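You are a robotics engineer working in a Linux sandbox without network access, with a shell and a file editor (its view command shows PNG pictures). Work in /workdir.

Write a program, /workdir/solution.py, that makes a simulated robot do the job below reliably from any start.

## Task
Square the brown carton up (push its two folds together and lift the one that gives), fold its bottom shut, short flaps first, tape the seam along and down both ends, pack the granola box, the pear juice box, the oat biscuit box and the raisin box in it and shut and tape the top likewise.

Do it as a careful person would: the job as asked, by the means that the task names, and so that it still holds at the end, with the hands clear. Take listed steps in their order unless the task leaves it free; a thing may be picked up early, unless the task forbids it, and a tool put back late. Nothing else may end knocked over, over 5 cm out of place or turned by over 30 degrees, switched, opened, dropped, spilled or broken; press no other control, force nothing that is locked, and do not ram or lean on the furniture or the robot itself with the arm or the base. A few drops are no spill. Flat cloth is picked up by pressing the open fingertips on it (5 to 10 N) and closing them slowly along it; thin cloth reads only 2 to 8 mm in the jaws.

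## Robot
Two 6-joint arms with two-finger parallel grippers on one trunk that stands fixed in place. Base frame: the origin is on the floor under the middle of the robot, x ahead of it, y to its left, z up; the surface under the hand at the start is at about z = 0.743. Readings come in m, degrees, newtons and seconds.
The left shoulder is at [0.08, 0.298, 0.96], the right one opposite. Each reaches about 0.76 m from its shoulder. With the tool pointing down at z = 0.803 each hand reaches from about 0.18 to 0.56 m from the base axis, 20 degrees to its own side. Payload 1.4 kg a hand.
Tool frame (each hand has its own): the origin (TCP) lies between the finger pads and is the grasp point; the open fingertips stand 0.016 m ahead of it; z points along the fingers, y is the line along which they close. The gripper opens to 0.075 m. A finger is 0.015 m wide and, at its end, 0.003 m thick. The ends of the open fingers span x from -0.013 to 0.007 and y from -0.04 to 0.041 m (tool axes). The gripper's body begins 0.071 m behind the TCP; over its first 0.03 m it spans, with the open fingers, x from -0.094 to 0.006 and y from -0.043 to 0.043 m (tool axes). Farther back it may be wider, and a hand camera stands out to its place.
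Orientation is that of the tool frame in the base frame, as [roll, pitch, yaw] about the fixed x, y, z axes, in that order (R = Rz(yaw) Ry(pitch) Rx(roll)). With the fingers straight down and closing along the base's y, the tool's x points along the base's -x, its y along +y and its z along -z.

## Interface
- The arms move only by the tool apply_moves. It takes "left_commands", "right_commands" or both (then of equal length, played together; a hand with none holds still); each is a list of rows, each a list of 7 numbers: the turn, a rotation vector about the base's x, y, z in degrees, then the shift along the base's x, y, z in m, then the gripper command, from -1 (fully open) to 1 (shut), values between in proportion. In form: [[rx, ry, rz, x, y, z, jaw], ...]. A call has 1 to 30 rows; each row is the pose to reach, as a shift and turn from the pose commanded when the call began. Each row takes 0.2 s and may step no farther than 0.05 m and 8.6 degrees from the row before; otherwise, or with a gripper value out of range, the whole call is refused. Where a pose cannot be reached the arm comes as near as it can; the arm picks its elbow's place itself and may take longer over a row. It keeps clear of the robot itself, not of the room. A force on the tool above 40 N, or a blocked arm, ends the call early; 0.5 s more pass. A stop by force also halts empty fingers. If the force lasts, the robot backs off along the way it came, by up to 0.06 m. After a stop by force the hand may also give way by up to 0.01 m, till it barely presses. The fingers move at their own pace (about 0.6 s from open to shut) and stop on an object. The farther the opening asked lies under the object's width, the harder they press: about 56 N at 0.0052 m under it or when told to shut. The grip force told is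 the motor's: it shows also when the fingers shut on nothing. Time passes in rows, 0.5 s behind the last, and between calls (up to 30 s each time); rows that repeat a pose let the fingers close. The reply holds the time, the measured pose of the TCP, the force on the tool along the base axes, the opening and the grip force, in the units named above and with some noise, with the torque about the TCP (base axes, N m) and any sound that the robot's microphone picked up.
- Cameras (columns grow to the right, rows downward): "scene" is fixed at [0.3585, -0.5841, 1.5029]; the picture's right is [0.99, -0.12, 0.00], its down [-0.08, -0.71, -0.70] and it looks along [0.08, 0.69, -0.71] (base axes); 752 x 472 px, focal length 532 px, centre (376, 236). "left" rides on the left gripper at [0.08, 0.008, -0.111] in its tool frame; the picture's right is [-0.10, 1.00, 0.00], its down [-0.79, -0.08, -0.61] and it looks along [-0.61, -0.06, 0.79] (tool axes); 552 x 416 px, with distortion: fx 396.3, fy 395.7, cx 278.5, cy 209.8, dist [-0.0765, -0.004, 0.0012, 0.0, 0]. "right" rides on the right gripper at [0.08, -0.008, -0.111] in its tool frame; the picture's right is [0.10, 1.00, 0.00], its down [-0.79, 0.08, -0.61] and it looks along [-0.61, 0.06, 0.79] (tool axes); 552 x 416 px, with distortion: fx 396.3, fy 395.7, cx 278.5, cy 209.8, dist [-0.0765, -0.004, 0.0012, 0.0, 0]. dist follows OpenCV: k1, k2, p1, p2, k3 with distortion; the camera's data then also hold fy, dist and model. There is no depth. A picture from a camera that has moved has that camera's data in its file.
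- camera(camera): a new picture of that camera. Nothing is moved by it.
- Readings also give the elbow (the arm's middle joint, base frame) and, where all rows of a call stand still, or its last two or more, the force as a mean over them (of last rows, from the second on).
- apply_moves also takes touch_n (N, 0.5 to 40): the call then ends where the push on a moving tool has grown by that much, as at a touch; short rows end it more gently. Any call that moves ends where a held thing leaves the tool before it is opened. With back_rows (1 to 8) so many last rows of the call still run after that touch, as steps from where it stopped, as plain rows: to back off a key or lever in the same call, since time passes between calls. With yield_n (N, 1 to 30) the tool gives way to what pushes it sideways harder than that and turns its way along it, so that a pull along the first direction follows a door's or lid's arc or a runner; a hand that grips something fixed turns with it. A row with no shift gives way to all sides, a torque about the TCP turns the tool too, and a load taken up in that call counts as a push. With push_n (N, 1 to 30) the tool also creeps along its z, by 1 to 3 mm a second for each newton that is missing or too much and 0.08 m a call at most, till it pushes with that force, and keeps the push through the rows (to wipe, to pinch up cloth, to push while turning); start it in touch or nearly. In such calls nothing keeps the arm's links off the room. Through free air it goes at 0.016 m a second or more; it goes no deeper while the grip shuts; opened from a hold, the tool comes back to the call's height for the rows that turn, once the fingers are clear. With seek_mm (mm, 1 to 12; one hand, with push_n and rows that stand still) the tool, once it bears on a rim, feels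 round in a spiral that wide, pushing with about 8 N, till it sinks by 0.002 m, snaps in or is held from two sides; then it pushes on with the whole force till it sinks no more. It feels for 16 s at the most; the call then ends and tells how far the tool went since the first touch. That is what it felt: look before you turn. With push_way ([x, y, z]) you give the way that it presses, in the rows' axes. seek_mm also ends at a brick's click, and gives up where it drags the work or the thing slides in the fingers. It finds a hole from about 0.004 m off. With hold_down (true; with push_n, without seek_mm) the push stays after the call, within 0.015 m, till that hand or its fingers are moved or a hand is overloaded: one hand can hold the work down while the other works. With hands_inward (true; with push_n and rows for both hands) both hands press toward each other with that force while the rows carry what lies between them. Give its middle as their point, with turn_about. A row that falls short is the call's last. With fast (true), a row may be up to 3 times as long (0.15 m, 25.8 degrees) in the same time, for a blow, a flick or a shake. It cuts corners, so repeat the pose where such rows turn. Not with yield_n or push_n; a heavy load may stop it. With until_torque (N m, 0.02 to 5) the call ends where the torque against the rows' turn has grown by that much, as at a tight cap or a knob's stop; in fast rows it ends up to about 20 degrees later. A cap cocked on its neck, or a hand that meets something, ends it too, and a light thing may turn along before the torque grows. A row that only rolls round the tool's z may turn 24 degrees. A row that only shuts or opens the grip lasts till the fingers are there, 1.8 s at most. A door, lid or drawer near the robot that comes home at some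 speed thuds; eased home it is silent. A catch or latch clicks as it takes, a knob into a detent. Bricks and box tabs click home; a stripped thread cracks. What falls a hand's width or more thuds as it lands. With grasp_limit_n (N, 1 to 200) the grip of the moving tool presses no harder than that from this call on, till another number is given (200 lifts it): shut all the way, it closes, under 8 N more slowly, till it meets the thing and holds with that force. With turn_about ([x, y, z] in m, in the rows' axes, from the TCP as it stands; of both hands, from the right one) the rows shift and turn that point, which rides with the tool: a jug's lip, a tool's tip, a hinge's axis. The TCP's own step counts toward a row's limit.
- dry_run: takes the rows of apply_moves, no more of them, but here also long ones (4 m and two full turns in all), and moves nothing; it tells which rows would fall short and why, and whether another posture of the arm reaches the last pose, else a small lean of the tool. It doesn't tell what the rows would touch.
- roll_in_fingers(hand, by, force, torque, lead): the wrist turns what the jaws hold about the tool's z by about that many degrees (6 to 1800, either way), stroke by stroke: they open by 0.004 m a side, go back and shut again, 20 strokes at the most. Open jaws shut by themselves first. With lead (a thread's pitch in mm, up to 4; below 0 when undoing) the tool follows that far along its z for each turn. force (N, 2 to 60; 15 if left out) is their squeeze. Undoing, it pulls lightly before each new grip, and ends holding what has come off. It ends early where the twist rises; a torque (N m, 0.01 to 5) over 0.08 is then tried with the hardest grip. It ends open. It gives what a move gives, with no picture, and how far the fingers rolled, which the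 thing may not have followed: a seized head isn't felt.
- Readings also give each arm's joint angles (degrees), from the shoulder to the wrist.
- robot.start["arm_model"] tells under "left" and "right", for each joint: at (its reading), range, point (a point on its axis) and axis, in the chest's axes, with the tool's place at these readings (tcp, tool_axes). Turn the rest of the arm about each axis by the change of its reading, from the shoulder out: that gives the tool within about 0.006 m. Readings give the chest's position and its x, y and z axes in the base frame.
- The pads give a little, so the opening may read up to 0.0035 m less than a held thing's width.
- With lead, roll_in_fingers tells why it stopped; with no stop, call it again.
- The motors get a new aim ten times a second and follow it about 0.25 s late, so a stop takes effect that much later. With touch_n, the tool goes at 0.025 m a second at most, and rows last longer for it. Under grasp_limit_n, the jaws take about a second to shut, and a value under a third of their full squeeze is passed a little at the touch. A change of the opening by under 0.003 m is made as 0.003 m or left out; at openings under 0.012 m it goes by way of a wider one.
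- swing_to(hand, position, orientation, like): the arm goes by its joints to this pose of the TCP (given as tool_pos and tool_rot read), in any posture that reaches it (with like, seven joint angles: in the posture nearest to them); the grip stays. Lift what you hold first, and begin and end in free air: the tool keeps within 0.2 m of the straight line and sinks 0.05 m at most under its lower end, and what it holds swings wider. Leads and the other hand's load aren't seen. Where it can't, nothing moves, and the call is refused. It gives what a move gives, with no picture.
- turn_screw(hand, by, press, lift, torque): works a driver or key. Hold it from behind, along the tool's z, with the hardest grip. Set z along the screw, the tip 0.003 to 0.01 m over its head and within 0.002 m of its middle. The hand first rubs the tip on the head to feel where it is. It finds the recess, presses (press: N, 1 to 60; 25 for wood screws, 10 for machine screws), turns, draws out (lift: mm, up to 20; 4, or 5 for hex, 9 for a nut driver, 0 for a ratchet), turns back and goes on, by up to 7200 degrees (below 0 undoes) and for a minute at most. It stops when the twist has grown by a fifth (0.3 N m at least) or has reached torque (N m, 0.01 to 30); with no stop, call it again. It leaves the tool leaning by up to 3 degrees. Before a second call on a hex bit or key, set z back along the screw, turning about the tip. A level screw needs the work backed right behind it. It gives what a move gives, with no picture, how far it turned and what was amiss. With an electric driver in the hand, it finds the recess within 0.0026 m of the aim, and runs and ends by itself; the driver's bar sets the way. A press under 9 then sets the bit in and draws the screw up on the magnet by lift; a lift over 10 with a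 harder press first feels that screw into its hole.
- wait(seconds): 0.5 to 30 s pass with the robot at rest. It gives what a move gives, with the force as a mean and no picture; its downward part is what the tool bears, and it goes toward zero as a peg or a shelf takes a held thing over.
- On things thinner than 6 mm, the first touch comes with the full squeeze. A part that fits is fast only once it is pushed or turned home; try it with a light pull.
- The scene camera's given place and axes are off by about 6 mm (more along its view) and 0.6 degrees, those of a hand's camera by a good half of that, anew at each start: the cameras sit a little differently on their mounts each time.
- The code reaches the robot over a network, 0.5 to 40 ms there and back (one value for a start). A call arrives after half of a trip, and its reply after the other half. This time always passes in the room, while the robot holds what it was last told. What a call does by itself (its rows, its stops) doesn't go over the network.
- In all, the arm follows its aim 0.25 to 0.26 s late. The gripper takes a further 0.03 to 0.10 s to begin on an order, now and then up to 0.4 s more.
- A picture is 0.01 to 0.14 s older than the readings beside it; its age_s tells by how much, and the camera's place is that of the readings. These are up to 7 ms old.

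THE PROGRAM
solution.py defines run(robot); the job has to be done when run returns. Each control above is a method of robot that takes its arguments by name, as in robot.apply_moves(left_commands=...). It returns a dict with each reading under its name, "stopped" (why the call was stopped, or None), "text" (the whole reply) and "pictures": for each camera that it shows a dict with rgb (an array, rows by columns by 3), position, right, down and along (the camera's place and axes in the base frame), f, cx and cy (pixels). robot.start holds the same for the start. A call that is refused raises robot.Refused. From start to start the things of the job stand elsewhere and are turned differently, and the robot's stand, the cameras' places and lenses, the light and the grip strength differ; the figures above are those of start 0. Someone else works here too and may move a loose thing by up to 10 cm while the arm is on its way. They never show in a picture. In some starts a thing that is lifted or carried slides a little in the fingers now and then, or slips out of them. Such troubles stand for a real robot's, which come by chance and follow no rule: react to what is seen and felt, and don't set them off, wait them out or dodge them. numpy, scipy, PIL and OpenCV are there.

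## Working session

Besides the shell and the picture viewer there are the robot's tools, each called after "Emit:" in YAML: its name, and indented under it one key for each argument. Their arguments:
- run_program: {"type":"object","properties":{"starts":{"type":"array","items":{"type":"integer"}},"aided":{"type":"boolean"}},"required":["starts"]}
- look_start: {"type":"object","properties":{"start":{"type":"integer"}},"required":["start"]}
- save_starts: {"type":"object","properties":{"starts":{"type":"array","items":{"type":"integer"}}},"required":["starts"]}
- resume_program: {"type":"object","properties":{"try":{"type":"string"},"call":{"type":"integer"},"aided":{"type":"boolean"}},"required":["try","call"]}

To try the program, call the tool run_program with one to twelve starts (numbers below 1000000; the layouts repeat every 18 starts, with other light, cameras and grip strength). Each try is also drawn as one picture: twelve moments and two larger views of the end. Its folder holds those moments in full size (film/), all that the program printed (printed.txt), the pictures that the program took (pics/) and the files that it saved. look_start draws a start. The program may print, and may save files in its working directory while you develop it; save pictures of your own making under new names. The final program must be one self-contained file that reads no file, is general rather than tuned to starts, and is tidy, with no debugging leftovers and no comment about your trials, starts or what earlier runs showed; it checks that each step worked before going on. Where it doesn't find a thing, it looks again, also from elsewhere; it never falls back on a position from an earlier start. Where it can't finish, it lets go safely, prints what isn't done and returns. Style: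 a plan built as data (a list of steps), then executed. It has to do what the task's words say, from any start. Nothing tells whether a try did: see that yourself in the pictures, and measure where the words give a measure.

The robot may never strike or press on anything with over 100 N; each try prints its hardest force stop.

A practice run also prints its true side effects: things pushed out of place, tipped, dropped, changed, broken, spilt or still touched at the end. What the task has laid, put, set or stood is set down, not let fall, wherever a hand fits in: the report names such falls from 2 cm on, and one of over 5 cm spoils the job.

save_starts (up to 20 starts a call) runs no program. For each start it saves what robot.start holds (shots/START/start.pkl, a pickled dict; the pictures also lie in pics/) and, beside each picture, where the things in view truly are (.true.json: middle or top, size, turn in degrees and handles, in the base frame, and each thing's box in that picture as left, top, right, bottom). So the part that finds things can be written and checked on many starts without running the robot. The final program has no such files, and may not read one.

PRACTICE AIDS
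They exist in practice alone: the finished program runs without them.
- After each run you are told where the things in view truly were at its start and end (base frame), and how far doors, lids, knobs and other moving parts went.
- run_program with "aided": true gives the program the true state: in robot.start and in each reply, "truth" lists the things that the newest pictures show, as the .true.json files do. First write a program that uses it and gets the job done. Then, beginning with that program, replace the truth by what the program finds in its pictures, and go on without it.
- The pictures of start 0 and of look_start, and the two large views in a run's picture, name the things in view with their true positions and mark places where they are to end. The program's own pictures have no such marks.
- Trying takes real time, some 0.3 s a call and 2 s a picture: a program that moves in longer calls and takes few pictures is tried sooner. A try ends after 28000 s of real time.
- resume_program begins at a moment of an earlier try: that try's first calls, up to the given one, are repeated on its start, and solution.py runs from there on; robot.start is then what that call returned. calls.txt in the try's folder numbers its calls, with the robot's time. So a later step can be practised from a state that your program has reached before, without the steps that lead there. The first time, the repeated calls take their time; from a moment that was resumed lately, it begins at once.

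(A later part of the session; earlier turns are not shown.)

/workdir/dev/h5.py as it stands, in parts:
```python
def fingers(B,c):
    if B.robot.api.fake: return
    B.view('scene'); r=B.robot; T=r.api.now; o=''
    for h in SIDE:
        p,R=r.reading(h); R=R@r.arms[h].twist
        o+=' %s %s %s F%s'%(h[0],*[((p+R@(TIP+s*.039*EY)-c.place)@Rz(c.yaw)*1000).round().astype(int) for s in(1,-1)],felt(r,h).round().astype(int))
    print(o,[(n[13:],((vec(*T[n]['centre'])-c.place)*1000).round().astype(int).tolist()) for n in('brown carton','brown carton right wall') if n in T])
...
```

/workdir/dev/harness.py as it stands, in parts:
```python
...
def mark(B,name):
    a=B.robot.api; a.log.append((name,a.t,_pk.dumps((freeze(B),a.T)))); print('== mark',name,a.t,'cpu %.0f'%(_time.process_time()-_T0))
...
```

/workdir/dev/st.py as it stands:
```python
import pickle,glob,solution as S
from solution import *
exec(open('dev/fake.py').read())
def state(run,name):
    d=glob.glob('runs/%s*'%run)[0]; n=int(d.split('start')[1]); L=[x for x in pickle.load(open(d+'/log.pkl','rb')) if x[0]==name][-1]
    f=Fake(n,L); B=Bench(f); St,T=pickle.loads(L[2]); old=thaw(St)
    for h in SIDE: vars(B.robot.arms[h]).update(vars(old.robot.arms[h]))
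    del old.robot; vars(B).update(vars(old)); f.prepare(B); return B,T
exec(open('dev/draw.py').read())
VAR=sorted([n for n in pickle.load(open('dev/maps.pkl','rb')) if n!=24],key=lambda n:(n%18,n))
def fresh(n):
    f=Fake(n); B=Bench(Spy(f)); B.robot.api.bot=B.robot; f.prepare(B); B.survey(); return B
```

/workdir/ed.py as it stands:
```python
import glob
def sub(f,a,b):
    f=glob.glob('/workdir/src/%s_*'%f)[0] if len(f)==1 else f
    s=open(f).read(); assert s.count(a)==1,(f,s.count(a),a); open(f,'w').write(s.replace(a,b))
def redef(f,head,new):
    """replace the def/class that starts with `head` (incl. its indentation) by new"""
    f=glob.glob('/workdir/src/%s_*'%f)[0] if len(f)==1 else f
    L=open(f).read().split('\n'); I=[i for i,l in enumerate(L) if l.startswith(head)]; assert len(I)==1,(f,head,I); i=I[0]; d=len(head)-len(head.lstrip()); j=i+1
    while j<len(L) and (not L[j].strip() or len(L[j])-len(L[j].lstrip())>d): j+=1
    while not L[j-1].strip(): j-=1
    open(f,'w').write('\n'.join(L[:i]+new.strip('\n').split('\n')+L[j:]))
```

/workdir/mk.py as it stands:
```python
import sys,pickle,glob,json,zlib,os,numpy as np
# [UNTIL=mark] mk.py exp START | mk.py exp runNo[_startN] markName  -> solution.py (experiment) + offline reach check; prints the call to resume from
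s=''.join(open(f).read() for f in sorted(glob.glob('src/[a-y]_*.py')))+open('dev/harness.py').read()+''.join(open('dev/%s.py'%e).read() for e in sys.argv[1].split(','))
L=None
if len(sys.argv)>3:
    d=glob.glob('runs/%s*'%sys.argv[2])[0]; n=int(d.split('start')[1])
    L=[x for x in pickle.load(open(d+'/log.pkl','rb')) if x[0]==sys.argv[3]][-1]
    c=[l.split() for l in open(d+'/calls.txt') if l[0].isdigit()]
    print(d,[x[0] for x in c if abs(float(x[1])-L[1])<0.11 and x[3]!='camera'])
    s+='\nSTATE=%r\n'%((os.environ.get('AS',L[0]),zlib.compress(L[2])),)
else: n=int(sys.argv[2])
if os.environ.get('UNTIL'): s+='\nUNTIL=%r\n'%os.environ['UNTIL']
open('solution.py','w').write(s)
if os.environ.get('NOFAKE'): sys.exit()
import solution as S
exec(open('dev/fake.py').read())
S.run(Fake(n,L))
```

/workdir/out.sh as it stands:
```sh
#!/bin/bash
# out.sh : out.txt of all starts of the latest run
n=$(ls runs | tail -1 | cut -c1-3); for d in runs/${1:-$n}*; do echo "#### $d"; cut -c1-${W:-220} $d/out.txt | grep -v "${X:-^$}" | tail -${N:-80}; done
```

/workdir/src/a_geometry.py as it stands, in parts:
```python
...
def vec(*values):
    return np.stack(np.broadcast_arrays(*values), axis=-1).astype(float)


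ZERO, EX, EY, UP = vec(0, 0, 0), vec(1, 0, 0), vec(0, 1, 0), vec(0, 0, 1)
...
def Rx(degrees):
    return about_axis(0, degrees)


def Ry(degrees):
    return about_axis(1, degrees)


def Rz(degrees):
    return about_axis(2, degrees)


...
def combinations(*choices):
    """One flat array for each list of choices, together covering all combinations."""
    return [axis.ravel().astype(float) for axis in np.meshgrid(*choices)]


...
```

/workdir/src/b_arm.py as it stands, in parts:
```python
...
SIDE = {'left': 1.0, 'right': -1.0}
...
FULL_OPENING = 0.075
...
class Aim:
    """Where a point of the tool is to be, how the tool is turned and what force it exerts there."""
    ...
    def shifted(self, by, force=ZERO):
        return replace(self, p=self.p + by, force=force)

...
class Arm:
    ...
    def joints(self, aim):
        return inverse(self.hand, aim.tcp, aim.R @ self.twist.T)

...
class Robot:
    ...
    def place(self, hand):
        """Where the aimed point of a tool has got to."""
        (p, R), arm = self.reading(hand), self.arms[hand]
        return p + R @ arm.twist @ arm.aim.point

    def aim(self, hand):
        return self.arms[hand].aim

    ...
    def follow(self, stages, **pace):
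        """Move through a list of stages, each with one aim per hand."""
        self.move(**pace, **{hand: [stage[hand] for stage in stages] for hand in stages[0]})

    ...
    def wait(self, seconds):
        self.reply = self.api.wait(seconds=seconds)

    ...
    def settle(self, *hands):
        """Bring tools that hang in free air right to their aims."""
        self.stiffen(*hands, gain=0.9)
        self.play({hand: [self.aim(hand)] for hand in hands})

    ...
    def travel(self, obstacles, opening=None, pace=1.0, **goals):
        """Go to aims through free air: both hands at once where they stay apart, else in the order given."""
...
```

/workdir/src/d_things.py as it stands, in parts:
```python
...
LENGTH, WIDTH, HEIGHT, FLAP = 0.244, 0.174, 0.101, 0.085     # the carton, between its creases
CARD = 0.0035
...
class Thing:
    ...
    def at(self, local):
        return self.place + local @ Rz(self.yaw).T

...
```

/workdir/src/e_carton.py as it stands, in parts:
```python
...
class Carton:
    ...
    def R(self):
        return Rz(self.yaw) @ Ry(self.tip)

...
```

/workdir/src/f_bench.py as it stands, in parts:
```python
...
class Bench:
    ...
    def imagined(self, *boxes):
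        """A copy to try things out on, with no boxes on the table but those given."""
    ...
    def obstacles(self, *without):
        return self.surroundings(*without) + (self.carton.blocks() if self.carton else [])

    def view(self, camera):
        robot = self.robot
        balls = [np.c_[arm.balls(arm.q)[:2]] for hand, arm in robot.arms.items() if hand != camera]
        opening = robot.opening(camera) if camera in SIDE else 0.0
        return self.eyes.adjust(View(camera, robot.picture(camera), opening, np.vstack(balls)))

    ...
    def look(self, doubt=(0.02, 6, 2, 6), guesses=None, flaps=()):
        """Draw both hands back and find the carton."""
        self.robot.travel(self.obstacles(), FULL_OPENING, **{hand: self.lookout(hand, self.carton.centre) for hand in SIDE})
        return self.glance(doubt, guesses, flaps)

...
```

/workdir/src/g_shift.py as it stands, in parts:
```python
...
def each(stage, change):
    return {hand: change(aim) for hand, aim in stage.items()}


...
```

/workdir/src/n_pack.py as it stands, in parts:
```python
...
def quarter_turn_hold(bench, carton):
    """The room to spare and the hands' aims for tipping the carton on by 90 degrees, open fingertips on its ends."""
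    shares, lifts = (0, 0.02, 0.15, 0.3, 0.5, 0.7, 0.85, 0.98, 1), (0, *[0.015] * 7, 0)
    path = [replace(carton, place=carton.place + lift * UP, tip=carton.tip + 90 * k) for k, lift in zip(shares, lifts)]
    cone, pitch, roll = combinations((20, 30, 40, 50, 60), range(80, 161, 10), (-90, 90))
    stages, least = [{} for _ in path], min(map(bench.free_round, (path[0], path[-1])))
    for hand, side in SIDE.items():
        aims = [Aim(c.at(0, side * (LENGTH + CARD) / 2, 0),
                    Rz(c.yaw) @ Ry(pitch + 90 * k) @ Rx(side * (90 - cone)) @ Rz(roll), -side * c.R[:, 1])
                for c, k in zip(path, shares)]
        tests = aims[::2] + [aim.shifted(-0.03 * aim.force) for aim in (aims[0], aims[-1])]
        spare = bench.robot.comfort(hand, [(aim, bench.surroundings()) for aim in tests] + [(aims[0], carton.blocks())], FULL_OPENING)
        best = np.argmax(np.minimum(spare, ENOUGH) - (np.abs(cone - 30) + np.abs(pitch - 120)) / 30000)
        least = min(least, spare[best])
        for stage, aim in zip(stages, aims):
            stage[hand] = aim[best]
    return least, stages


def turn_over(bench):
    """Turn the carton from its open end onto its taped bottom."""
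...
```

```bash
cd /workdir && for d in runs/01[5-8]*; do echo == $d; tail -22 $d/solution.py | cut -c1-200 | grep -n "squeeze\|STATE" | cut -c1-160; cut -c1-230 $d/out.txt | tail -32; done
```

```text
== runs/015_start14
2:def squeeze(b,yaw,F):
11:    squeeze(b,yaw,6); b.go(**both(c,yaw,118,0.122),hold=3)
15:        squeeze(b,yaw+12*k,6)
19:    squeeze(b,-90,0)
22:STATE=b"\x80\x04\x95\xdb\x03\x00\x00\x00\x00\x00\x00(}\x94(\x8c\x04left\x94\x8c\x16numpy._core.multiarray\x94\x8c\x0c_reconstruct\x94\x93\x94\x8c\x05numpy\x9
  t=50.8 l [0.448 0.109 0.932] err [-2. -0. -7.] lag [ 0.1 -0.5 -0.6  0.3  0.4 -0.1] F [ 4.9  0.1 -1.1] op 0.075
  t=50.8 r [ 0.364 -0.286  0.934] err [-2.  0. -4.] lag [-0.  -0.2 -0.1 -0.7 -1.1 -0.1] F [ 2.5 -2.3 -1.7] op 0.075
  t=53.0 l [0.439 0.092 0.829] err [-5.  2. -6.] lag [-0.2 -0.3 -1.  -0.2  0.3  0.1] F [1.  0.4 1.7] op 0.075
  t=53.0 r [ 0.365 -0.266  0.831] err [-3.  0. -4.] lag [ 0.2 -0.2 -0.  -2.3 -0.4  0.8] F [-0.5 -2.1  1.8] op 0.075
  t=54.5 l [0.437 0.051 0.834] err [ 3.  7. -1.] lag [-1.1 -0.1 -0.2 -0.  -0.2  0.1] F [1.6 4.6 2.9] op 0.0747
  t=54.5 r [ 0.377 -0.222  0.834] err [-1. -3. -1.] lag [ 0.6  0.  -0.1 -0.6  0.1  0.1] F [-1.2 -4.2  3.6] op 0.0747
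  t=55.9 l [0.436 0.049 0.834] err [ 2.  6. -1.] lag [-2.7 -0.1 -0.5  0.7  1.9  0.4] F [4.3 9.8 2.7] op 0.0747
  t=55.9 r [ 0.376 -0.221  0.834] err [-1. -2. -1.] lag [ 1.7  0.  -0.1 -0.2 -1.8 -0.1] F [-0.9 -9.5  2.8] op 0.0747
bbf=-0 btf=-0 bw=92.3 fbf=0.2 ftf=0.2 lbf=1.4 ltf=-0 lw=87.7 rbf=-0 rtf=-0 rw=87.7
  t=57.7 l [0.437 0.06  0.887] err [ 4.  4. -1.] lag [-2.4 -0.2  0.1  0.3  1.9 -1.3] F [-0.1  7.8 -2.7] op 0.075
  t=57.7 r [ 0.398 -0.213  0.89 ] err [ 7. -3.  3.] lag [ 1.7 -0.2  0.9  2.  -2.1 -0.1] F [-1.  -8.1 -2.6] op 0.0747
bbf=0 btf=-0 bw=88 fbf=0.2 lbf=1.4 ltf=-0 lw=92 rbf=-0 rtf=-0 rw=92
  t=59.2 l [0.435 0.068 0.913] err [ 2. -1. -5.] lag [-1.7 -1.   0.3  0.7  2.  -1.7] F [-0.7  4.1 -3.1] op 0.075
  t=59.2 r [ 0.409 -0.2    0.922] err [ 4. -2.  4.] lag [ 1.7  0.3  0.3  2.4 -1.2  0.4] F [-4.  -4.1  0.5] op 0.075
bbf=0 btf=-0 bw=77.7 fbf=0.2 lbf=1.4 ltf=-0 lw=102.3 rbf=-0 rtf=-0 rw=102.3 | [0.409, -0.093, 0.739] yaw -95.0 tilt 2
  t=60.8 l [0.432 0.072 0.924] err [-2. -9.  6.] lag [-0.5  0.5 -0.5  1.5  0.5 -0.1] F [-4.3 -1.2  0.8] op 0.075
  t=60.8 r [ 0.42  -0.177  0.924] err [0. 9. 7.] lag [ 0.1  0.2  0.8  0.5 -0.5  0.9] F [-3.2  1.4  1.8] op 0.0747
bbf=0.1 btf=0 bw=81.8 fbf=0.1 lbf=1.4 ltf=-0 lw=98.2 rbf=-0 rtf=-0 rw=98.2 | [0.407, -0.083, 0.733] yaw -94.0 tilt 1
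  t=62.4 l [0.436 0.087 0.902] err [ 1. -7.  6.] lag [-0.7  0.3 -0.3  0.9  0.   0.3] F [-5.7  1.2  1.6] op 0.075
  t=62.4 r [ 0.443 -0.164  0.928] err [ 8. 11. 33.] lag [ 0.5  2.3  1.2 -1.6  3.7  1.7] F [-3.8 -0.7  9. ] op 0.0745
bbf=0.1 btf=3.3 bw=75.2 fbf=0.1 lbf=1.3 ltf=0.1 lw=104.8 rbf=-0 rtf=-0 rw=104.8
  t=64.0 l [0.435 0.09  0.897] err [ 0. -5. 21.] lag [-1.3  1.2 -0.6 -2.1 -3.1 -0.6] F [-2.   5.4  7.2] op 0.075
  t=64.0 r [ 0.444 -0.162  0.925] err [ 9. 13. 50.] lag [ 0.4  3.5  0.5 -4.2  7.1  2.9] F [-3.3 -2.4 14.5] op 0.0742
bbf=0.1 btf=5.8 bw=73.7 fbf=0.1 lbf=1.3 ltf=0 lw=106.3 rbf=-0 rtf=-0.1 rw=106.3
  t=65.3 l [0.437 0.132 0.878] err [ 2. -0.  2.] lag [ 0.   0.   0.4 -0.1 -0.3 -0. ] F [-4.3 -2.2  1.8] op 0.075
  t=65.3 r [ 0.454 -0.203  0.92 ] err [19. 10. 45.] lag [-0.9  3.6  1.  -1.   8.5  3.9] F [-8.4  5.3 12.5] op 0.074
bbf=0.1 btf=0.7 bw=81.1 fbf=0.1 ftf=4.7 lbf=1.2 ltf=0.4 lw=98.9 rbf=-0 rtf=0.3 rw=98.9 | [0.407, -0.091, 0.74] yaw -92.0 tilt 6
== runs/016_start14
4:        squeeze(b,yaw+12*k,6)
8:    squeeze(b,-90,0)
15:        squeeze(b,yaw,F); b.go(**both(c,yaw,118,0.122),hold=2); print(F,z())
22:STATE=b'\x80\x04\x95\xe1\x03\x00\x00\x00\x00\x00\x00(}\x94(\x8c\x04left\x94\x8c\x16numpy._core.multiarray\x94\x8c\x0c_reconstruct\x94\x93\x94\x8c\x05numpy\x9
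6 [('right wall', [0.391, -0.206, 0.819]), ('back wall', [0.417, -0.09, 0.906]), ('back bottom flap', [0.325, -0.07, 0.906]), ('back top flap', [0.508, -0.11, 0.906])]
  t=59.0 l [0.435 0.049 0.858] err [ 1.  6. -7.] lag [-2.6 -0.6 -0.6 -0.1  2.6 -0.2] F [ 4.7  8.4 -4.2] op 0.075
  t=59.0 r [ 0.375 -0.221  0.862] err [-2. -1. -3.] lag [ 1.7 -0.5 -0.3  0.5 -2.   0.1] F [-0.6 -7.5 -4.2] op 0.075
6 [('right wall', [0.392, -0.206, 0.843]), ('back wall', [0.43, -0.091, 0.926]), ('back bottom flap', [0.34, -0.07, 0.939]), ('back top flap', [0.521, -0.111, 0.913])]
6 [('right wall', [0.392, -0.206, 0.843]), ('back wall', [0.43, -0.091, 0.926]), ('back bottom flap', [0.339, -0.07, 0.939]), ('back top flap', [0.521, -0.111, 0.913])]
9 [('right wall', [0.398, -0.208, 0.819]), ('back wall', [0.422, -0.091, 0.906]), ('back bottom flap', [0.33, -0.072, 0.906]), ('back top flap', [0.514, -0.11, 0.906])]
  t=65.8 l [0.434 0.048 0.855] err [  1.   5. -10.] lag [-3.3 -1.  -0.3 -0.5  3.6 -0.9] F [ 4.9  9.4 -5.4] op 0.075
  t=65.8 r [ 0.374 -0.22   0.863] err [-4. -1. -2.] lag [ 2.2 -0.1 -0.9  1.3 -3.3  0.2] F [ -1.7 -10.   -5. ] op 0.0747
9 [('right wall', [0.389, -0.205, 0.846]), ('back wall', [0.417, -0.086, 0.929]), ('back bottom flap', [0.326, -0.066, 0.93]), ('back top flap', [0.509, -0.107, 0.927])]
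9 [('right wall', [0.389, -0.205, 0.846]), ('back wall', [0.418, -0.086, 0.928]), ('back bottom flap', [0.326, -0.066, 0.931]), ('back top flap', [0.509, -0.107, 0.926])]
12 [('right wall', [0.4, -0.209, 0.819]), ('back wall', [0.424, -0.091, 0.906]), ('back bottom flap', [0.332, -0.072, 0.906]), ('back top flap', [0.516, -0.11, 0.906])]
  t=72.6 l [0.432 0.047 0.854] err [ -1.   4. -11.] lag [-4.1 -0.8 -0.6 -1.   4.6 -1.4] F [ 5.6 12.9 -5. ] op 0.075
  t=72.6 r [ 0.376 -0.22   0.863] err [-1. -1. -2.] lag [ 2.7 -0.  -0.4  1.1 -4.4  0.3] F [ -1.5 -13.1  -3.6] op 0.0747
12 [('right wall', [0.392, -0.206, 0.846]), ('back wall', [0.419, -0.088, 0.928]), ('back bottom flap', [0.327, -0.069, 0.931]), ('back top flap', [0.511, -0.106, 0.925])]
12 [('right wall', [0.392, -0.206, 0.846]), ('back wall', [0.419, -0.088, 0.928]), ('back bottom flap', [0.327, -0.069, 0.931]), ('back top flap', [0.511, -0.106, 0.925])]
16 [('right wall', [0.401, -0.209, 0.819]), ('back wall', [0.423, -0.092, 0.906]), ('back bottom flap', [0.331, -0.074, 0.906]), ('back top flap', [0.515, -0.11, 0.906])]
  t=79.5 l [0.432 0.046 0.854] err [ -2.   3. -11.] lag [-5.1 -1.1 -0.5 -0.2  5.7 -1.5] F [ 6.3 15.5 -5.2] op 0.075
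  t=79.5 r [ 0.374 -0.219  0.861] err [-3.  1. -4.] lag [ 3.4 -0.6 -0.5  2.3 -5.6  1.2] F [ -2.4 -16.4  -4.8] op 0.0747
16 [('right wall', [0.391, -0.206, 0.844]), ('back wall', [0.418, -0.087, 0.927]), ('back bottom flap', [0.326, -0.068, 0.929]), ('back top flap', [0.51, -0.107, 0.925])]
16 [('right wall', [0.391, -0.206, 0.844]), ('back wall', [0.418, -0.087, 0.927]), ('back bottom flap', [0.326, -0.068, 0.929]), ('back top flap', [0.51, -0.107, 0.925])]
20 [('right wall', [0.402, -0.209, 0.819]), ('back wall', [0.423, -0.091, 0.906]), ('back bottom flap', [0.331, -0.074, 0.906]), ('back top flap', [0.516, -0.108, 0.906])]
  t=86.3 l [0.427 0.045 0.851] err [ -7.   2. -14.] lag [-6.1 -1.3 -0.9 -0.6  6.6 -1.8] F [ 6.7 20.4 -5.8] op 0.075
  t=86.3 r [ 0.377 -0.219  0.864] err [-0.  0. -1.] lag [ 4.2 -0.4 -0.3  3.5 -7.1  0.9] F [ -2.8 -19.8  -4.1] op 0.0747
20 [('right wall', [0.395, -0.207, 0.846]), ('back wall', [0.419, -0.09, 0.926]), ('back bottom flap', [0.327, -0.074, 0.93]), ('back top flap', [0.511, -0.106, 0.922])]
20 [('right wall', [0.395, -0.207, 0.846]), ('back wall', [0.419, -0.09, 0.925]), ('back bottom flap', [0.327, -0.074, 0.93]), ('back top flap', [0.511, -0.106, 0.921])]
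== runs/017_start14
1:        squeeze(b,yaw+12*k,6)
5:    squeeze(b,-90,0)
9:    squeeze(b,yaw,F); b.go(**both(c,yaw,118,0.122),hold=2)
13:        squeeze(b,yaw+12*k,F)
17:    squeeze(b,-90,10)
19:    squeeze(b,-90,0)
22:STATE=b'\x80\x04\x95\xe1\x03\x00\x00\x00\x00\x00\x00(}\x94(\x8c\x04left\x94\x8c\x16numpy._core.multiarray\x94\x8c\x0c_reconstruct\x94\x93\x94\x8c\x05numpy\x9
  t=57.0 l [0.434 0.047 0.835] err [1. 4. 0.] lag [-4.9 -0.1 -0.5  0.9  4.4  0.3] F [ 2.7 15.1  3.7] op 0.0745
  t=57.0 r [ 0.375 -0.219  0.834] err [-2.  0. -0.] lag [ 3.2 -0.4 -0.2  1.7 -4.3 -0.4] F [ -2.3 -15.2   3.1] op 0.0747
  t=58.1 l [0.433 0.047 0.877] err [-1.  3. -8.] lag [-4.7 -1.  -0.3  0.5  4.5 -1. ] F [ 5.  14.2 -4.5] op 0.075
  t=58.1 r [ 0.377 -0.219  0.886] err [-0.  0.  1.] lag [ 3.   0.3  0.1  0.9 -4.4  0.9] F [ -1.5 -15.2  -2.7] op 0.0747
  t=59.7 l [0.414 0.032 0.921] err [-19. -25.   7.] lag [-0.5 -0.3 -0.3  2.   1.2 -0.1] F [-1.2  0.8 -1.8] op 0.075
  t=59.7 r [ 0.386 -0.192  0.923] err [-5. 17.  9.] lag [ 0.4  0.2  0.6  2.2 -2.6 -0.6] F [ 0.1 -1.5 -2.6] op 0.075
bbf=0 btf=0.1 bw=129.8 fbf=0.6 lbf=1.3 ltf=-0 lw=50.2 rbf=-0 rtf=-0 rw=50.2
  t=61.2 l [0.416 0.041 0.93 ] err [-17. -28.  13.] lag [-0.   0.   0.2  1.1  0.4 -0.7] F [-4.9 -0.4  1.5] op 0.075
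  t=61.2 r [ 0.397 -0.178  0.927] err [-8. 20. 11.] lag [ 0.5  0.  -0.1  1.8 -0.4 -0.2] F [-2.8  0.1  1.4] op 0.075
bbf=0 btf=0.1 bw=130.9 fbf=0.6 lbf=1.4 ltf=-0 lw=49.1 rbf=-0 rtf=-0 rw=49.1
  t=62.8 l [0.424 0.054 0.937] err [-10. -28.  20.] lag [-0.2  0.8 -0.1  1.8 -0.2 -0.2] F [-5.8  1.   2.1] op 0.0747
  t=62.8 r [ 0.416 -0.167  0.931] err [-4. 20. 14.] lag [0.8 0.2 0.4 0.7 0.1 0.5] F [-3.3 -0.5  0.4] op 0.075
bbf=0 btf=0.2 bw=107.3 fbf=0.6 lbf=1.4 ltf=-0 lw=72.7 rbf=-0 rtf=0.1 rw=72.7
  t=64.4 l [0.441 0.065 0.95 ] err [  6. -30.  49.] lag [-0.3  2.6  1.1  2.6 -5.2 -1.3] F [-4.5 -0.6  7.6] op 0.0747
  t=64.4 r [ 0.433 -0.155  0.91 ] err [-2. 20. 10.] lag [ 1.1  0.8 -0.8  2.1 -0.2 -0.3] F [-4.7 -1.7  0.1] op 0.075
bbf=0 btf=1.9 bw=107.1 fbf=0.6 lbf=1.4 ltf=-0 lw=72.9 rbf=-0 rtf=0.5 rw=72.9
  t=65.9 l [0.448 0.071 0.948] err [ 13. -23.  72.] lag [ -0.2   3.9   1.4   2.  -10.8  -2.1] F [ 0.5  0.1 15. ] op 0.0745
  t=65.9 r [ 0.429 -0.156  0.882] err [-6. 18.  7.] lag [ 0.2  0.3 -0.8 -0.2 -0.6 -0.2] F [-1.1 -2.1  1. ] op 0.075
bbf=0 btf=3.8 bw=103.4 fbf=0.6 lbf=1.4 ltf=-0 lw=76.6 rbf=-0 rtf=0.5 rw=76.6
  t=67.3 l [0.451 0.134 0.901] err [16.  1. 26.] lag [-0.6  0.9  2.1 -0.7 -4.9 -1.5] F [0.7 0.8 2.1] op 0.0747
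  t=67.3 r [ 0.44  -0.213  0.877] err [ 5. -0.  1.] lag [-0.1  0.   1.   0.4  0.  -0.2] F [-4.8  1.5  1.5] op 0.075
bbf=0.1 btf=1.9 bw=55.2 fbf=0.5 lbf=1.3 ltf=-0.5 lw=124.8 rbf=-0 rtf=0.5 rw=124.8 | [0.418, -0.085, 0.761] yaw -90.0 tilt 14
== runs/018_start14
22:STATE=b"\x80\x04\x95\xdb\x03\x00\x00\x00\x00\x00\x00(}\x94(\x8c\x04left\x94\x8c\x16numpy._core.multiarray\x94\x8c\x0c_reconstruct\x94\x93\x94\x8c\x05numpy\x9
  t=55.5 r [ 0.212 -0.181  0.907] err [-0.  0. -0.] lag [-0.1  0.2 -0.1  0.2 -0.   0.3] F [ 0.  -1.1  0.1] op 0.0595
bbf=-0 btf=-0 bw=101.8 fbf=0.2 lbf=1.4 ltf=-0 lw=78.2 rbf=-0 rtf=-0 rw=78.2 | [0.418, -0.071, 0.732] yaw -102.0 tilt 0
   !! ["left hand out of reach, approached as far as the arm can: row 1 (row 1: the arm would meet the robot's body; short by 0.028 m and 4.0 degrees)", "right hand out of reach, approached as far as the arm can: row 1 (row 1: the
   resync left [-0.0003 -0.0004  0.0001] []
   resync right [-0.0002  0.0006  0.0001] []
  t=58.5 l [0.282 0.072 0.922] err [-0. -0.  0.] lag [ 0.1 -0.1  0.1 -0.1  0.2  0.2] F [-1. -1.  0.] op 0.0
  t=58.5 r [ 0.217 -0.174  0.906] err [-0.  1.  0.] lag [-0.1  0.1 -0.   0.2 -0.   0.1] F [ 0.5  0.3 -0.2] op 0.0
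0.1 0.2
bbf=-0 btf=-0 bw=101.8 fbf=0.2 ftf=0.2 lbf=1.4 ltf=-0 lw=78.2 rbf=-0 rtf=-0 rw=78.2 | [0.418, -0.071, 0.732] yaw -102.0 tilt 0
  t=59.9 l [0.349 0.053 0.938] err [ 3. -2.  5.] lag [ 0.2  0.6 -0.9  2.6  0.8  0.1] F [-2.   2.4 -0.5] op 0.0
  t=59.9 r [ 0.309 -0.181  0.935] err [0. 1. 2.] lag [-0.8 -0.5  0.6 -0.8 -1.8 -2.1] F [-0.6 -0.9 -0.9] op 0.0
bbf=1.5 btf=-0 bw=101.2 fbf=0.2 lbf=1.4 ltf=-0 lw=78.8 rbf=-0 rtf=-0 rw=78.8 | [0.448, -0.068, 0.732] yaw -94.0 tilt 0
  t=61.2 l [0.373 0.058 0.99 ] err [ 6. -6.  7.] lag [ 0.3  0.5 -0.3  2.5  0.7 -0.1] F [-2.5  2.8 -0.3] op 0.0
  t=61.2 r [ 0.35  -0.174  0.987] err [7. 1. 3.] lag [ 0.   0.2 -0.4  2.3 -1.1 -0.1] F [-2.2 -0.3 -1. ] op 0.0
bbf=1.5 btf=-0 bw=101.8 fbf=0.2 lbf=1.4 ltf=-0 lw=78.2 rbf=-0 rtf=-0 rw=78.2 | [0.448, -0.068, 0.732] yaw -94.0 tilt 0
  t=62.6 l [0.394 0.071 1.017] err [ 5. -1.  4.] lag [-0.1  0.9 -0.9  2.2  0.4 -0.1] F [-3.2  2.3 -3.2] op 0.0
  t=62.6 r [ 0.384 -0.165  1.014] err [8. 2. 1.] lag [-0.1 -0.2  0.   1.9 -0.7 -0.3] F [-2.3 -0.4 -2. ] op 0.0
bbf=1.5 btf=-0 bw=101.8 fbf=0.2 lbf=1.4 ltf=-0 lw=78.2 rbf=-0 rtf=-0 rw=78.2 | [0.448, -0.068, 0.732] yaw -94.0 tilt 0
Traceback (most recent call last):
  File "solution.py", line 161, in run
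    try: main(b)
         ~~~~^^^
  File "solution.py", line 189, in main
    b.go(**pair(p,yaw+12*k,108+63*k,0.12),turn=6,hold=0)
    ~~~~^^^^^^^^^^^^^^^^^^^^^^^^^^^^^^^^^^^^^^^^^^^^^^^^
  File "solution.py", line 124, in go
    else: P={h:[s.solve(h,x) for x in lin(s.aim(h),G[h],1,180,n)] for h in G}
                ~~~~~~~^^^^^
  File "solution.py", line 110, in solve
    if m<2: raise RuntimeError('out of reach %s %s %s %.0f'%(h,pose[0],q.round(0),m))
            ^^^^^^^^^^^^^^^^^^^^^^^^^^^^^^^^^^^^^^^^^^^^^^^^^^^^^^^^^^^^^^^^^^^^^^^^^
RuntimeError: out of reach left [0.41   0.08   1.0192] [-31.  39.  42.  92.  -5. -31.] -4
```

```bash
cd /workdir && cat sc.py; python3 sc.py scene 4 1.2 230 90 560 340 0:8 && echo ok
```

```text
import sys,glob
from PIL import Image,ImageDraw
# sc.py cam cols scale l t r b [slice] : crops of the latest run's pictures
d=sorted(glob.glob('runs/*'))[-1]; F=sorted(glob.glob(d+'/pics/*_%s.png'%sys.argv[1])); c=int(sys.argv[2]); s=float(sys.argv[3]); B=list(map(int,sys.argv[4:8]))
if len(sys.argv)>8: F=eval('F[%s]'%sys.argv[8])
w,h=int((B[2]-B[0])*s),int((B[3]-B[1])*s); M=Image.new('RGB',(w*c,h*-(-len(F)//c)))
for i,f in enumerate(F):
    im=Image.open(f).convert('RGB').crop(B).resize((w,h),Image.LANCZOS); ImageDraw.Draw(im).text((2,2),f.split('/')[-1][:3],fill='yellow'); M.paste(im,(i%c*w,i//c*h))
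M.save('v/a.png')
ok
```

View /workdir/v/a.png

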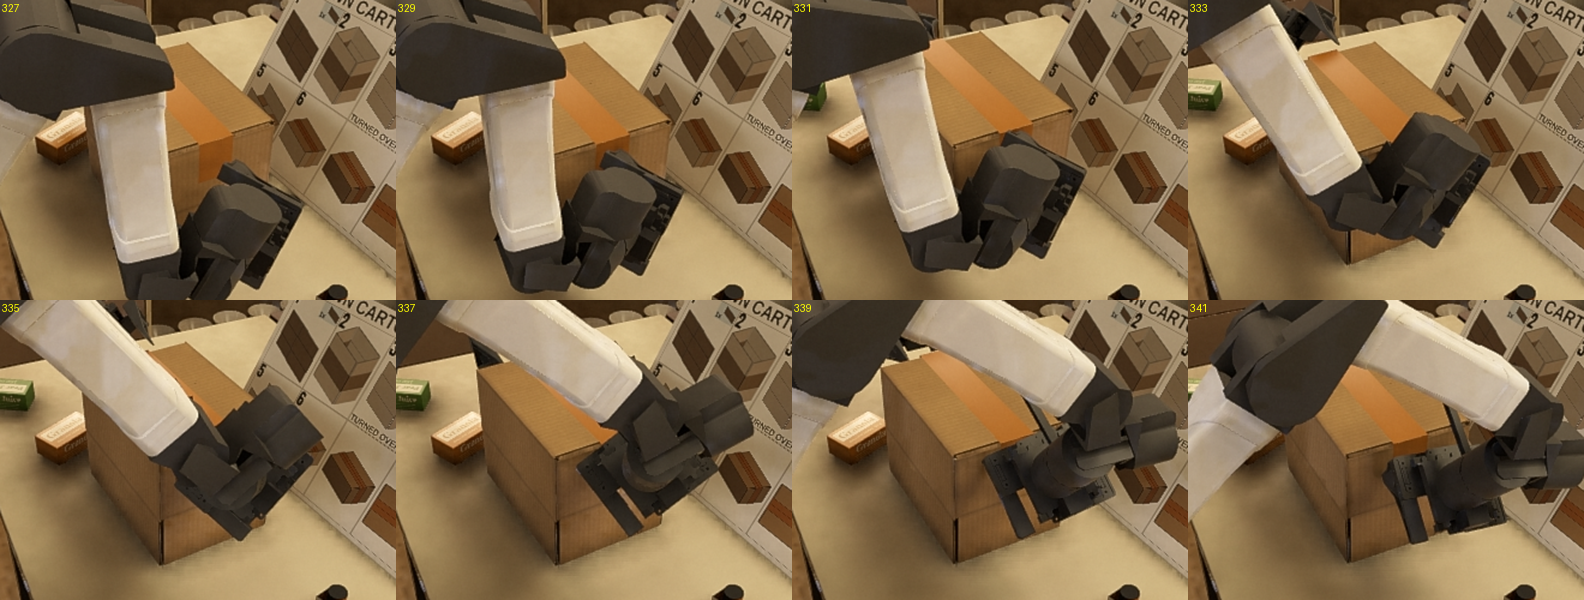

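```bash
cd /workdir && cat > dev/h6.py <<'E'
def main(B,done):
    robot=B.robot; c=B.carton
    for pitch,cone,rl,F in ((120,30,-1,9),(120,30,-1,9),(170,30,-1,9),(120,30,-1,14),(120,30,1,9)):
        st={h:Aim(c.at(0,s*(LENGTH+CARD)/2,0),Rz(c.yaw)@Ry(pitch)@Rx(s*(90-cone))@Rz(rl*s*90),-s*c.R[:,1]) for h,s in SIDE.items()}
        print('--',pitch,cone,rl,F,[robot.arms[h].joints(st[h])[1].round() for h in SIDE])
        if min(robot.arms[h].joints(st[h])[1] for h in SIDE)<-3: continue
        robot.travel(B.obstacles(), FULL_OPENING, **each(st, lambda aim: aim.shifted(-0.03 * aim.force)))
        robot.settle(*SIDE)
        held=each(st, lambda aim: replace(aim, force=F*aim.force))
        robot.follow([st,held], step=0.005, rest=2); fingers(B,c)
        robot.follow([each(held,lambda a:a.shifted(.025*UP,a.force))],step=.012,rest=0); fingers(B,c)
        robot.wait(1.0); fingers(B,c)
        robot.follow([held,st,each(st, lambda aim: aim.shifted(-0.03 * aim.force))],step=.012)
E
python3 mk.py h5,h6 063_start14 end
```

```text
runs/063_start14 ['274']
kinematics ok, cpu 1
```

Emit:
resume_program:
  try: "063_start14"
  call: 274
  aided: true

```text
start 14: the program ran to its end; ended at 424 s after 46 calls; force stops 0; side effects: none; picture: runs/066_start14/film.png
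truly, at the start (base frame, m): brown carton middle [0.406, -0.132, 0.732], turned -104.0 degrees; granola box middle [0.365, 0.134, 0.749], turned 25.0 degrees; brown carton inside top [0.362, -0.121, 0.819], turned -104.0 degrees; pear juice box middle [0.308, 0.313, 0.749], turned 147.0 degrees; oat biscuit box middle [0.606, 0.206, 0.746], turned 83.0 degrees; raisin box middle [0.521, 0.278, 0.743], turned 93.0 degrees; brown carton left bottom flap middle [0.327, -0.076, 0.739], turned to 0.0 degrees (shut 90.0, open 0.0); brown carton front bottom flap middle [0.315, -0.109, 0.732], turned to 0.0 degrees (shut 90.0, open 0.0); brown carton left wall middle [0.414, -0.098, 0.739], turned to 2.0 degrees (shut 90.0, open 0.0); brown carton back bottom flap middle [0.272, -0.274, 0.742], turned to 0.0 degrees (shut 90.0, open 0.0); brown carton right bottom flap middle [0.267, -0.309, 0.735], turned to -0.0 degrees (shut 90.0, open 0.0); brown carton back wall middle [0.363, -0.297, 0.742], turned to 178.0 degrees (shut 90.0, open 0.0); brown carton left top flap middle [0.502, -0.121, 0.739], turned to 0.0 degrees (shut 90.0, open 0.0); brown carton front top flap middle [0.497, -0.156, 0.732], turned to 0.0 degrees (shut 90.0, open 0.0); brown carton right wall middle [0.355, -0.331, 0.735], turned to 2.0 degrees (shut 90.0, open 0.0); brown carton back top flap middle [0.454, -0.32, 0.742], turned to 0.0 degrees (shut 90.0, open 0.0)
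truly, at the end (base frame, m): brown carton middle [0.382, -0.059, 0.867], turned -90.0 degrees; granola box middle [0.365, 0.134, 0.749], turned 25.0 degrees; brown carton inside top [0.469, -0.059, 0.912], turned -90.0 degrees; pear juice box middle [0.308, 0.313, 0.749], turned 147.0 degrees; brown carton left wall middle [0.468, 0.063, 0.867], turned to 90.0 degrees (shut 90.0, open 0.0); brown carton right wall middle [0.47, -0.181, 0.867], turned to 90.0 degrees (shut 90.0, open 0.0); brown carton left top flap middle [0.469, 0.062, 0.777], turned to 1.4 degrees (shut 90.0, open 0.0); brown carton right top flap middle [0.47, -0.18, 0.777], turned to 1.2 degrees (shut 90.0, open 0.0); brown carton right bottom flap middle [0.469, -0.138, 0.914], turned to 89.8 degrees (shut 90.0, open 0.0); brown carton front bottom flap middle [0.425, -0.059, 0.918], turned to 90.1 degrees (shut 90.0, open 0.0); brown carton back bottom flap middle [0.513, -0.059, 0.918], turned to 90.1 degrees (shut 90.0, open 0.0); brown carton back wall middle [0.556, -0.058, 0.867], turned to 90.0 degrees (shut 90.0, open 0.0); brown carton front top flap middle [0.382, -0.059, 0.773], turned to -0.8 degrees (shut 90.0, open 0.0); brown carton back top flap middle [0.555, -0.058, 0.773], turned to 1.3 degrees (shut 90.0, open 0.0); red tape gun middle [0.419, -0.446, 0.76], turned 54.0 degrees; leaflet middle [0.734, -0.142, 0.863], turned -84.0 degrees
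truly, parts that move: brown carton left bottom flap turns from 90 (shut) to 0 (open) degrees: 0 at the start, 0 to 0 on the way, 0 at the end; brown carton front bottom flap turns from 90 (shut) to 0 (open) degrees: 0 at the start, 0 to 90.2 on the way, 90.1 at the end; brown carton left wall turns from 90 (shut) to 0 (open) degrees: 2 at the start, 2 to 90 on the way, 90 at the end; brown carton back bottom flap turns from 90 (shut) to 0 (open) degrees: 0 at the start, 0 to 90.2 on the way, 90.1 at the end; brown carton right bottom flap turns from 90 (shut) to 0 (open) degrees: -0 at the start, -0 to 89.9 on the way, 89.8 at the end; brown carton back wall turns from 90 (shut) to 0 (open) degrees: 178 at the start, 90 to 178 on the way, 90 at the end; brown carton left top flap turns from 90 (shut) to 0 (open) degrees: 0 at the start, 0 to 1.4 on the way, 1.4 at the end; brown carton front top flap turns from 90 (shut) to 0 (open) degrees: 0 at the start, -1.1 to 1.3 on the way, -0.8 at the end
```

```bash
cd /workdir && ./out.sh
```

```text
#### runs/066_start14
-- 120 30 -1 9 [np.float64(20.0), np.float64(21.0)]
 l [-20 125 101] [ 18 126 169] F[  2 -13   0] r [  16 -123  170] [ -23 -122  102] F[ 2 11  0] [('', [-84, -1, 134]), ('right wall', [5, -121, 134])]
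 l [-21 125 124] [ 18 125 192] F[  2 -12  -1] r [  16 -122  195] [ -22 -122  127] F[ 0 11 -1] [('', [-84, -1, 158]), ('right wall', [6, -120, 159])]
 l [-22 125 124] [ 18 125 192] F[  2 -12  -1] r [  16 -122  195] [ -22 -122  127] F[ 0 11 -1] [('', [-84, -1, 158]), ('right wall', [6, -120, 159])]
-- 120 30 -1 9 [np.float64(20.0), np.float64(21.0)]
 l [-22 124 100] [ 17 124 167] F[  3 -12   0] r [  15 -123  168] [ -24 -123  101] F[ 3 12  0] [('', [-84, -2, 134]), ('right wall', [5, -122, 134])]
 l [-21 125 123] [ 18 124 190] F[  1 -11  -1] r [  16 -123  193] [ -23 -123  125] F[ 2 11  0] [('', [-83, -1, 158]), ('right wall', [6, -121, 159])]
 l [-22 125 122] [ 18 124 189] F[  1 -11  -1] r [  15 -123  192] [ -24 -123  125] F[ 2 11  1] [('', [-84, -1, 157]), ('right wall', [5, -121, 158])]
-- 170 30 -1 9 [np.float64(11.0), np.float64(30.0)]
 l [-41 124 131] [ 36 124 144] F[  2 -12  -1] r [  36 -122  140] [ -41 -123  127] F[ 1 10  0] [('', [-84, -2, 134]), ('right wall', [6, -121, 134])]
 l [-37 124 155] [ 40 123 169] F[  1 -11  -1] r [  40 -123  169] [ -37 -123  154] F[-1  9  1] [('', [-84, -3, 134]), ('right wall', [6, -122, 134])]
 l [-38 124 155] [ 38 124 168] F[  1 -11  -1] r [  39 -123  169] [ -38 -123  155] F[ 0 10  0] [('', [-84, -2, 134]), ('right wall', [6, -122, 134])]
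-- 120 30 -1 14 [np.float64(20.0), np.float64(21.0)]
 l [-19 123  99] [ 19 123 167] F[  3 -17   0] r [  15 -122  173] [ -23 -122  105] F[ 2 16  0] [('', [-82, -2, 134]), ('right wall', [8, -122, 134])]
 l [-22 123 125] [ 17 123 193] F[  2 -17  -1] r [  14 -121  196] [ -24 -122  128] F[ 1 15  0] [('', [-83, -2, 158]), ('right wall', [7, -121, 157])]
 l [-22 124 125] [ 17 123 192] F[  2 -17   0] r [  14 -121  196] [ -24 -122  128] F[ 1 15  0] [('', [-84, -2, 158]), ('right wall', [6, -121, 157])]
-- 120 30 1 9 [np.float64(26.0), np.float64(16.0)]
 l [ 16 120 167] [-24 121 100] F[  4 -12  -2] r [ -28 -118   99] [  12 -119  166] F[ 2 10 -2] [('', [-81, 1, 134]), ('right wall', [6, -121, 134])]
 l [ 16 121 195] [-23 121 128] F[  4 -12  -3] r [ -24 -119  128] [  16 -119  195] F[ 2 10 -1] [('', [-79, 0, 162]), ('right wall', [9, -121, 161])]
 l [ 15 121 194] [-25 121 127] F[  4 -12  -2] r [ -26 -118  126] [  15 -119  192] F[ 2 10 -1] [('', [-81, 0, 161]), ('right wall', [8, -121, 159])]
== mark end 423.6 cpu 1
```

```bash
cd /workdir && cat > dev/h6.py <<'E'
def zz(B,c):
    if B.robot.api.fake: return ''
    B.view('scene'); T=B.robot.api.now
    return ((vec(*T['brown carton right wall']['centre'])-c.place)*1000).round().astype(int)[::2].tolist()
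def main(B,done):
    robot=B.robot; c=B.carton
    for pitch,cone,rl,F,op,dz in ((170,30,-1,9,.075,0),(170,30,-1,9,.075,0),(170,30,-1,14,.075,0),(170,30,-1,9,.075,.03),(170,30,-1,9,.075,-.03),(170,30,-1,9,.03,-.02),(170,30,-1,9,.03,.03),(145,30,-1,9,.075,0),(120,30,-1,9,.075,0),(170,50,-1,9,.075,0),(160,15,-1,9,.075,0),(170,30,1,9,.075,0)):
        st={h:Aim(c.at(0,s*(LENGTH+CARD)/2,dz),Rz(c.yaw)@Ry(pitch)@Rx(s*(90-cone))@Rz(rl*s*90),-s*c.R[:,1]) for h,s in SIDE.items()}
        print('--',pitch,cone,rl,F,op,dz,end=' ')
        if min(robot.arms[h].joints(st[h])[1] for h in SIDE)<-3: print(); continue
        robot.travel(B.obstacles(), op, **each(st, lambda aim: aim.shifted(-0.03 * aim.force)))
        held=each(st, lambda aim: replace(aim, force=F*aim.force))
        robot.follow([st,held], step=0.005, rest=2)
        for up in (.008,.016):
            robot.follow([each(held,lambda a:a.shifted(up*UP,a.force))],step=.012,rest=0); print(zz(B,c),[round((robot.place(h)-st[h].p)[2]*1000) for h in SIDE],end=' ')
        print()
        robot.follow([held,st,each(st, lambda aim: aim.shifted(-0.03 * aim.force))],step=.012)
E
python3 mk.py h6 063_start14 end
```

```text
runs/063_start14 ['274']
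kinematics ok, cpu 1
```

Emit:
resume_program:
  try: "063_start14"
  call: 274
  aided: true

```text
start 14: the program ran to its end; ended at 463 s after 86 calls; force stops 0; side effects: none; picture: runs/067_start14/film.png
truly, at the start (base frame, m): brown carton middle [0.406, -0.132, 0.732], turned -104.0 degrees; granola box middle [0.365, 0.134, 0.749], turned 25.0 degrees; brown carton inside top [0.362, -0.121, 0.819], turned -104.0 degrees; pear juice box middle [0.308, 0.313, 0.749], turned 147.0 degrees; oat biscuit box middle [0.606, 0.206, 0.746], turned 83.0 degrees; raisin box middle [0.521, 0.278, 0.743], turned 93.0 degrees; brown carton left bottom flap middle [0.327, -0.076, 0.739], turned to 0.0 degrees (shut 90.0, open 0.0); brown carton front bottom flap middle [0.315, -0.109, 0.732], turned to 0.0 degrees (shut 90.0, open 0.0); brown carton left wall middle [0.414, -0.098, 0.739], turned to 2.0 degrees (shut 90.0, open 0.0); brown carton back bottom flap middle [0.272, -0.274, 0.742], turned to 0.0 degrees (shut 90.0, open 0.0); brown carton right bottom flap middle [0.267, -0.309, 0.735], turned to -0.0 degrees (shut 90.0, open 0.0); brown carton back wall middle [0.363, -0.297, 0.742], turned to 178.0 degrees (shut 90.0, open 0.0); brown carton left top flap middle [0.502, -0.121, 0.739], turned to 0.0 degrees (shut 90.0, open 0.0); brown carton front top flap middle [0.497, -0.156, 0.732], turned to 0.0 degrees (shut 90.0, open 0.0); brown carton right wall middle [0.355, -0.331, 0.735], turned to 2.0 degrees (shut 90.0, open 0.0); brown carton back top flap middle [0.454, -0.32, 0.742], turned to 0.0 degrees (shut 90.0, open 0.0)
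truly, at the end (base frame, m): brown carton middle [0.374, -0.061, 0.867], turned -89.0 degrees; granola box middle [0.365, 0.134, 0.749], turned 25.0 degrees; brown carton inside top [0.461, -0.059, 0.912], turned -89.0 degrees; brown carton right wall middle [0.463, -0.181, 0.867], turned to 90.0 degrees (shut 90.0, open 0.0); brown carton left wall middle [0.459, 0.062, 0.867], turned to 90.0 degrees (shut 90.0, open 0.0); brown carton right bottom flap middle [0.462, -0.138, 0.914], turned to 89.8 degrees (shut 90.0, open 0.0); brown carton left top flap middle [0.459, 0.061, 0.777], turned to 1.4 degrees (shut 90.0, open 0.0); brown carton right top flap middle [0.463, -0.18, 0.777], turned to 1.2 degrees (shut 90.0, open 0.0); brown carton back bottom flap middle [0.505, -0.059, 0.918], turned to 90.0 degrees (shut 90.0, open 0.0); brown carton front bottom flap middle [0.417, -0.06, 0.918], turned to 90.0 degrees (shut 90.0, open 0.0); brown carton back wall middle [0.548, -0.058, 0.867], turned to 90.0 degrees (shut 90.0, open 0.0); brown carton front top flap middle [0.374, -0.061, 0.773], turned to -0.1 degrees (shut 90.0, open 0.0); brown carton back top flap middle [0.548, -0.058, 0.773], turned to 0.2 degrees (shut 90.0, open 0.0); red tape gun middle [0.419, -0.446, 0.76], turned 54.0 degrees; leaflet middle [0.734, -0.142, 0.863], turned -84.0 degrees
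truly, parts that move: brown carton left bottom flap turns from 90 (shut) to 0 (open) degrees: 0 at the start, 0 to 0 on the way, 0 at the end; brown carton front bottom flap turns from 90 (shut) to 0 (open) degrees: 0 at the start, 0 to 90.2 on the way, 90 at the end; brown carton left wall turns from 90 (shut) to 0 (open) degrees: 2 at the start, 2 to 90 on the way, 90 at the end; brown carton back bottom flap turns from 90 (shut) to 0 (open) degrees: 0 at the start, 0 to 90.2 on the way, 90 at the end; brown carton right bottom flap turns from 90 (shut) to 0 (open) degrees: -0 at the start, -0 to 89.9 on the way, 89.8 at the end; brown carton back wall turns from 90 (shut) to 0 (open) degrees: 178 at the start, 90 to 178 on the way, 90 at the end; brown carton left top flap turns from 90 (shut) to 0 (open) degrees: 0 at the start, 0 to 1.4 on the way, 1.4 at the end; brown carton front top flap turns from 90 (shut) to 0 (open) degrees: 0 at the start, -0.1 to 1.3 on the way, -0.1 at the end
```

```bash
cd /workdir && ./out.sh
```

```text
#### runs/067_start14
-- 170 30 -1 9 0.075 0 [3, 134] [5, 9] [3, 134] [14, 15] 
-- 170 30 -1 9 0.075 0 [4, 134] [12, 9] [3, 134] [15, 16] 
-- 170 30 -1 14 0.075 0 [3, 134] [4, 8] [3, 134] [17, 17] 
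-- 170 30 -1 9 0.075 0.03 [2, 134] [4, 6] [3, 134] [12, 15] 
-- 170 30 -1 9 0.075 -0.03 [3, 134] [5, 6] [3, 134] [15, 14] 
-- 170 30 -1 9 0.03 -0.02 [2, 134] [4, 5] [2, 134] [14, 14] 
-- 170 30 -1 9 0.03 0.03 [2, 134] [2, 6] [2, 134] [14, 15] 
-- 145 30 -1 9 0.075 0 [2, 134] [4, 9] [2, 134] [15, 19] 
-- 120 30 -1 9 0.075 0 [2, 141] [4, 8] [2, 148] [13, 16] 
-- 170 50 -1 9 0.075 0 [2, 134] [1, 9] [2, 134] [12, 18] 
-- 160 15 -1 9 0.075 0 [1, 141] [4, 5] [1, 149] [11, 13] 
-- 170 30 1 9 0.075 0 [-1, 134] [5, 7] [-1, 134] [15, 18] 
== mark end 463.1 cpu 2
```

```bash
cd /workdir && python3 - <<'E'
from ed import *
s=open('dev/h6.py').read()
a=s.index('((170,30'); b=s.index(':\n        st=')
s=s[:a]+'((175,20,-1,9,.075,0),(175,25,-1,9,.075,0),(200,20,-1,9,.075,0),(110,40,-1,9,.075,0),(175,20,1,9,.075,0))'+s[b:]+'    B.look(); mark(B,"upside"); turn_over(B); mark(B,"flip")\n'
open('dev/h6.py','w').write(s)
sub('n','combinations((20, 30, 40, 50, 60), range(80, 161, 10), (-90, 90))','combinations((10, 14, 18), range(80, 161, 10), (-90, 90))')
sub('n','c.at(0, side * (LENGTH + CARD) / 2, 0)','c.at(0, side * (LENGTH + CARD) / 2, 0.025 * (carton.tip == -90))')
sub('n','np.abs(cone - 30) + np.abs(pitch - 120)','np.abs(cone - 14) + np.abs(pitch - 100)')
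E
cat > /tmp/e.py <<'E'
exec(open('dev/st.py').read())
B,T=state('063_start14','end')
for tip in (-180,-90):
  for yaw in (-10,0,10):
    print(tip,yaw)
    for x in (.36,.42,.48,.54):
        print('  ',x,[round(quarter_turn_hold(B.imagined(),replace(B.carton,place=vec(x,y,B.z),yaw=yaw,tip=tip))[0]*1000) for y in (-.18,-.12,-.06,0,.06,.12)])
E
python3 mk.py h6 063_start14 end; python3 /tmp/e.py
```

```text
runs/063_start14 ['274']
kinematics ok, cpu 5
-180 -10
   0.36 [5, 15, 22, 11, 1, -28]
   0.42 [-9, -2, 20, 4, -27, -54]
   0.48 [-4, -4, -4, -7, -61, -85]
   0.54 [-13, -4, -5, -43, -88, -110]
-180 0
   0.36 [-20, -3, 3, 20, 14, 3]
   0.42 [-35, -8, -4, 12, 8, -9]
   0.48 [-77, -23, 0, 4, 5, -24]
   0.54 [-80, -45, -5, -4, -5, -56]
-180 10
   0.36 [-49, -26, -4, 5, 20, 19]
   0.42 [-85, -54, -14, 7, 21, 14]
   0.48 [-90, -81, -60, -6, -5, -1]
   0.54 [-133, -111, -89, -42, -7, 2]
-90 -10
   0.36 [3, 4, 14, 10, 3, -19]
   0.42 [-3, -1, 1, 3, -25, -53]
   0.48 [-2, -4, -4, -10, -59, -83]
   0.54 [-21, -4, -18, -45, -89, -110]
-90 0
   0.36 [-11, 0, -1, 18, 13, 11]
   0.42 [-34, -4, -1, 11, 8, -7]
   0.48 [-68, -22, -3, 4, 5, -23]
   0.54 [-82, -52, -5, -4, -5, -53]
-90 10
   0.36 [-40, -17, -1, 0, 14, 14]
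   0.42 [-83, -54, -13, 0, 15, 14]
   0.48 [-90, -75, -57, -5, -5, -1]
   0.54 [-125, -113, -91, -43, -18, 1]
```

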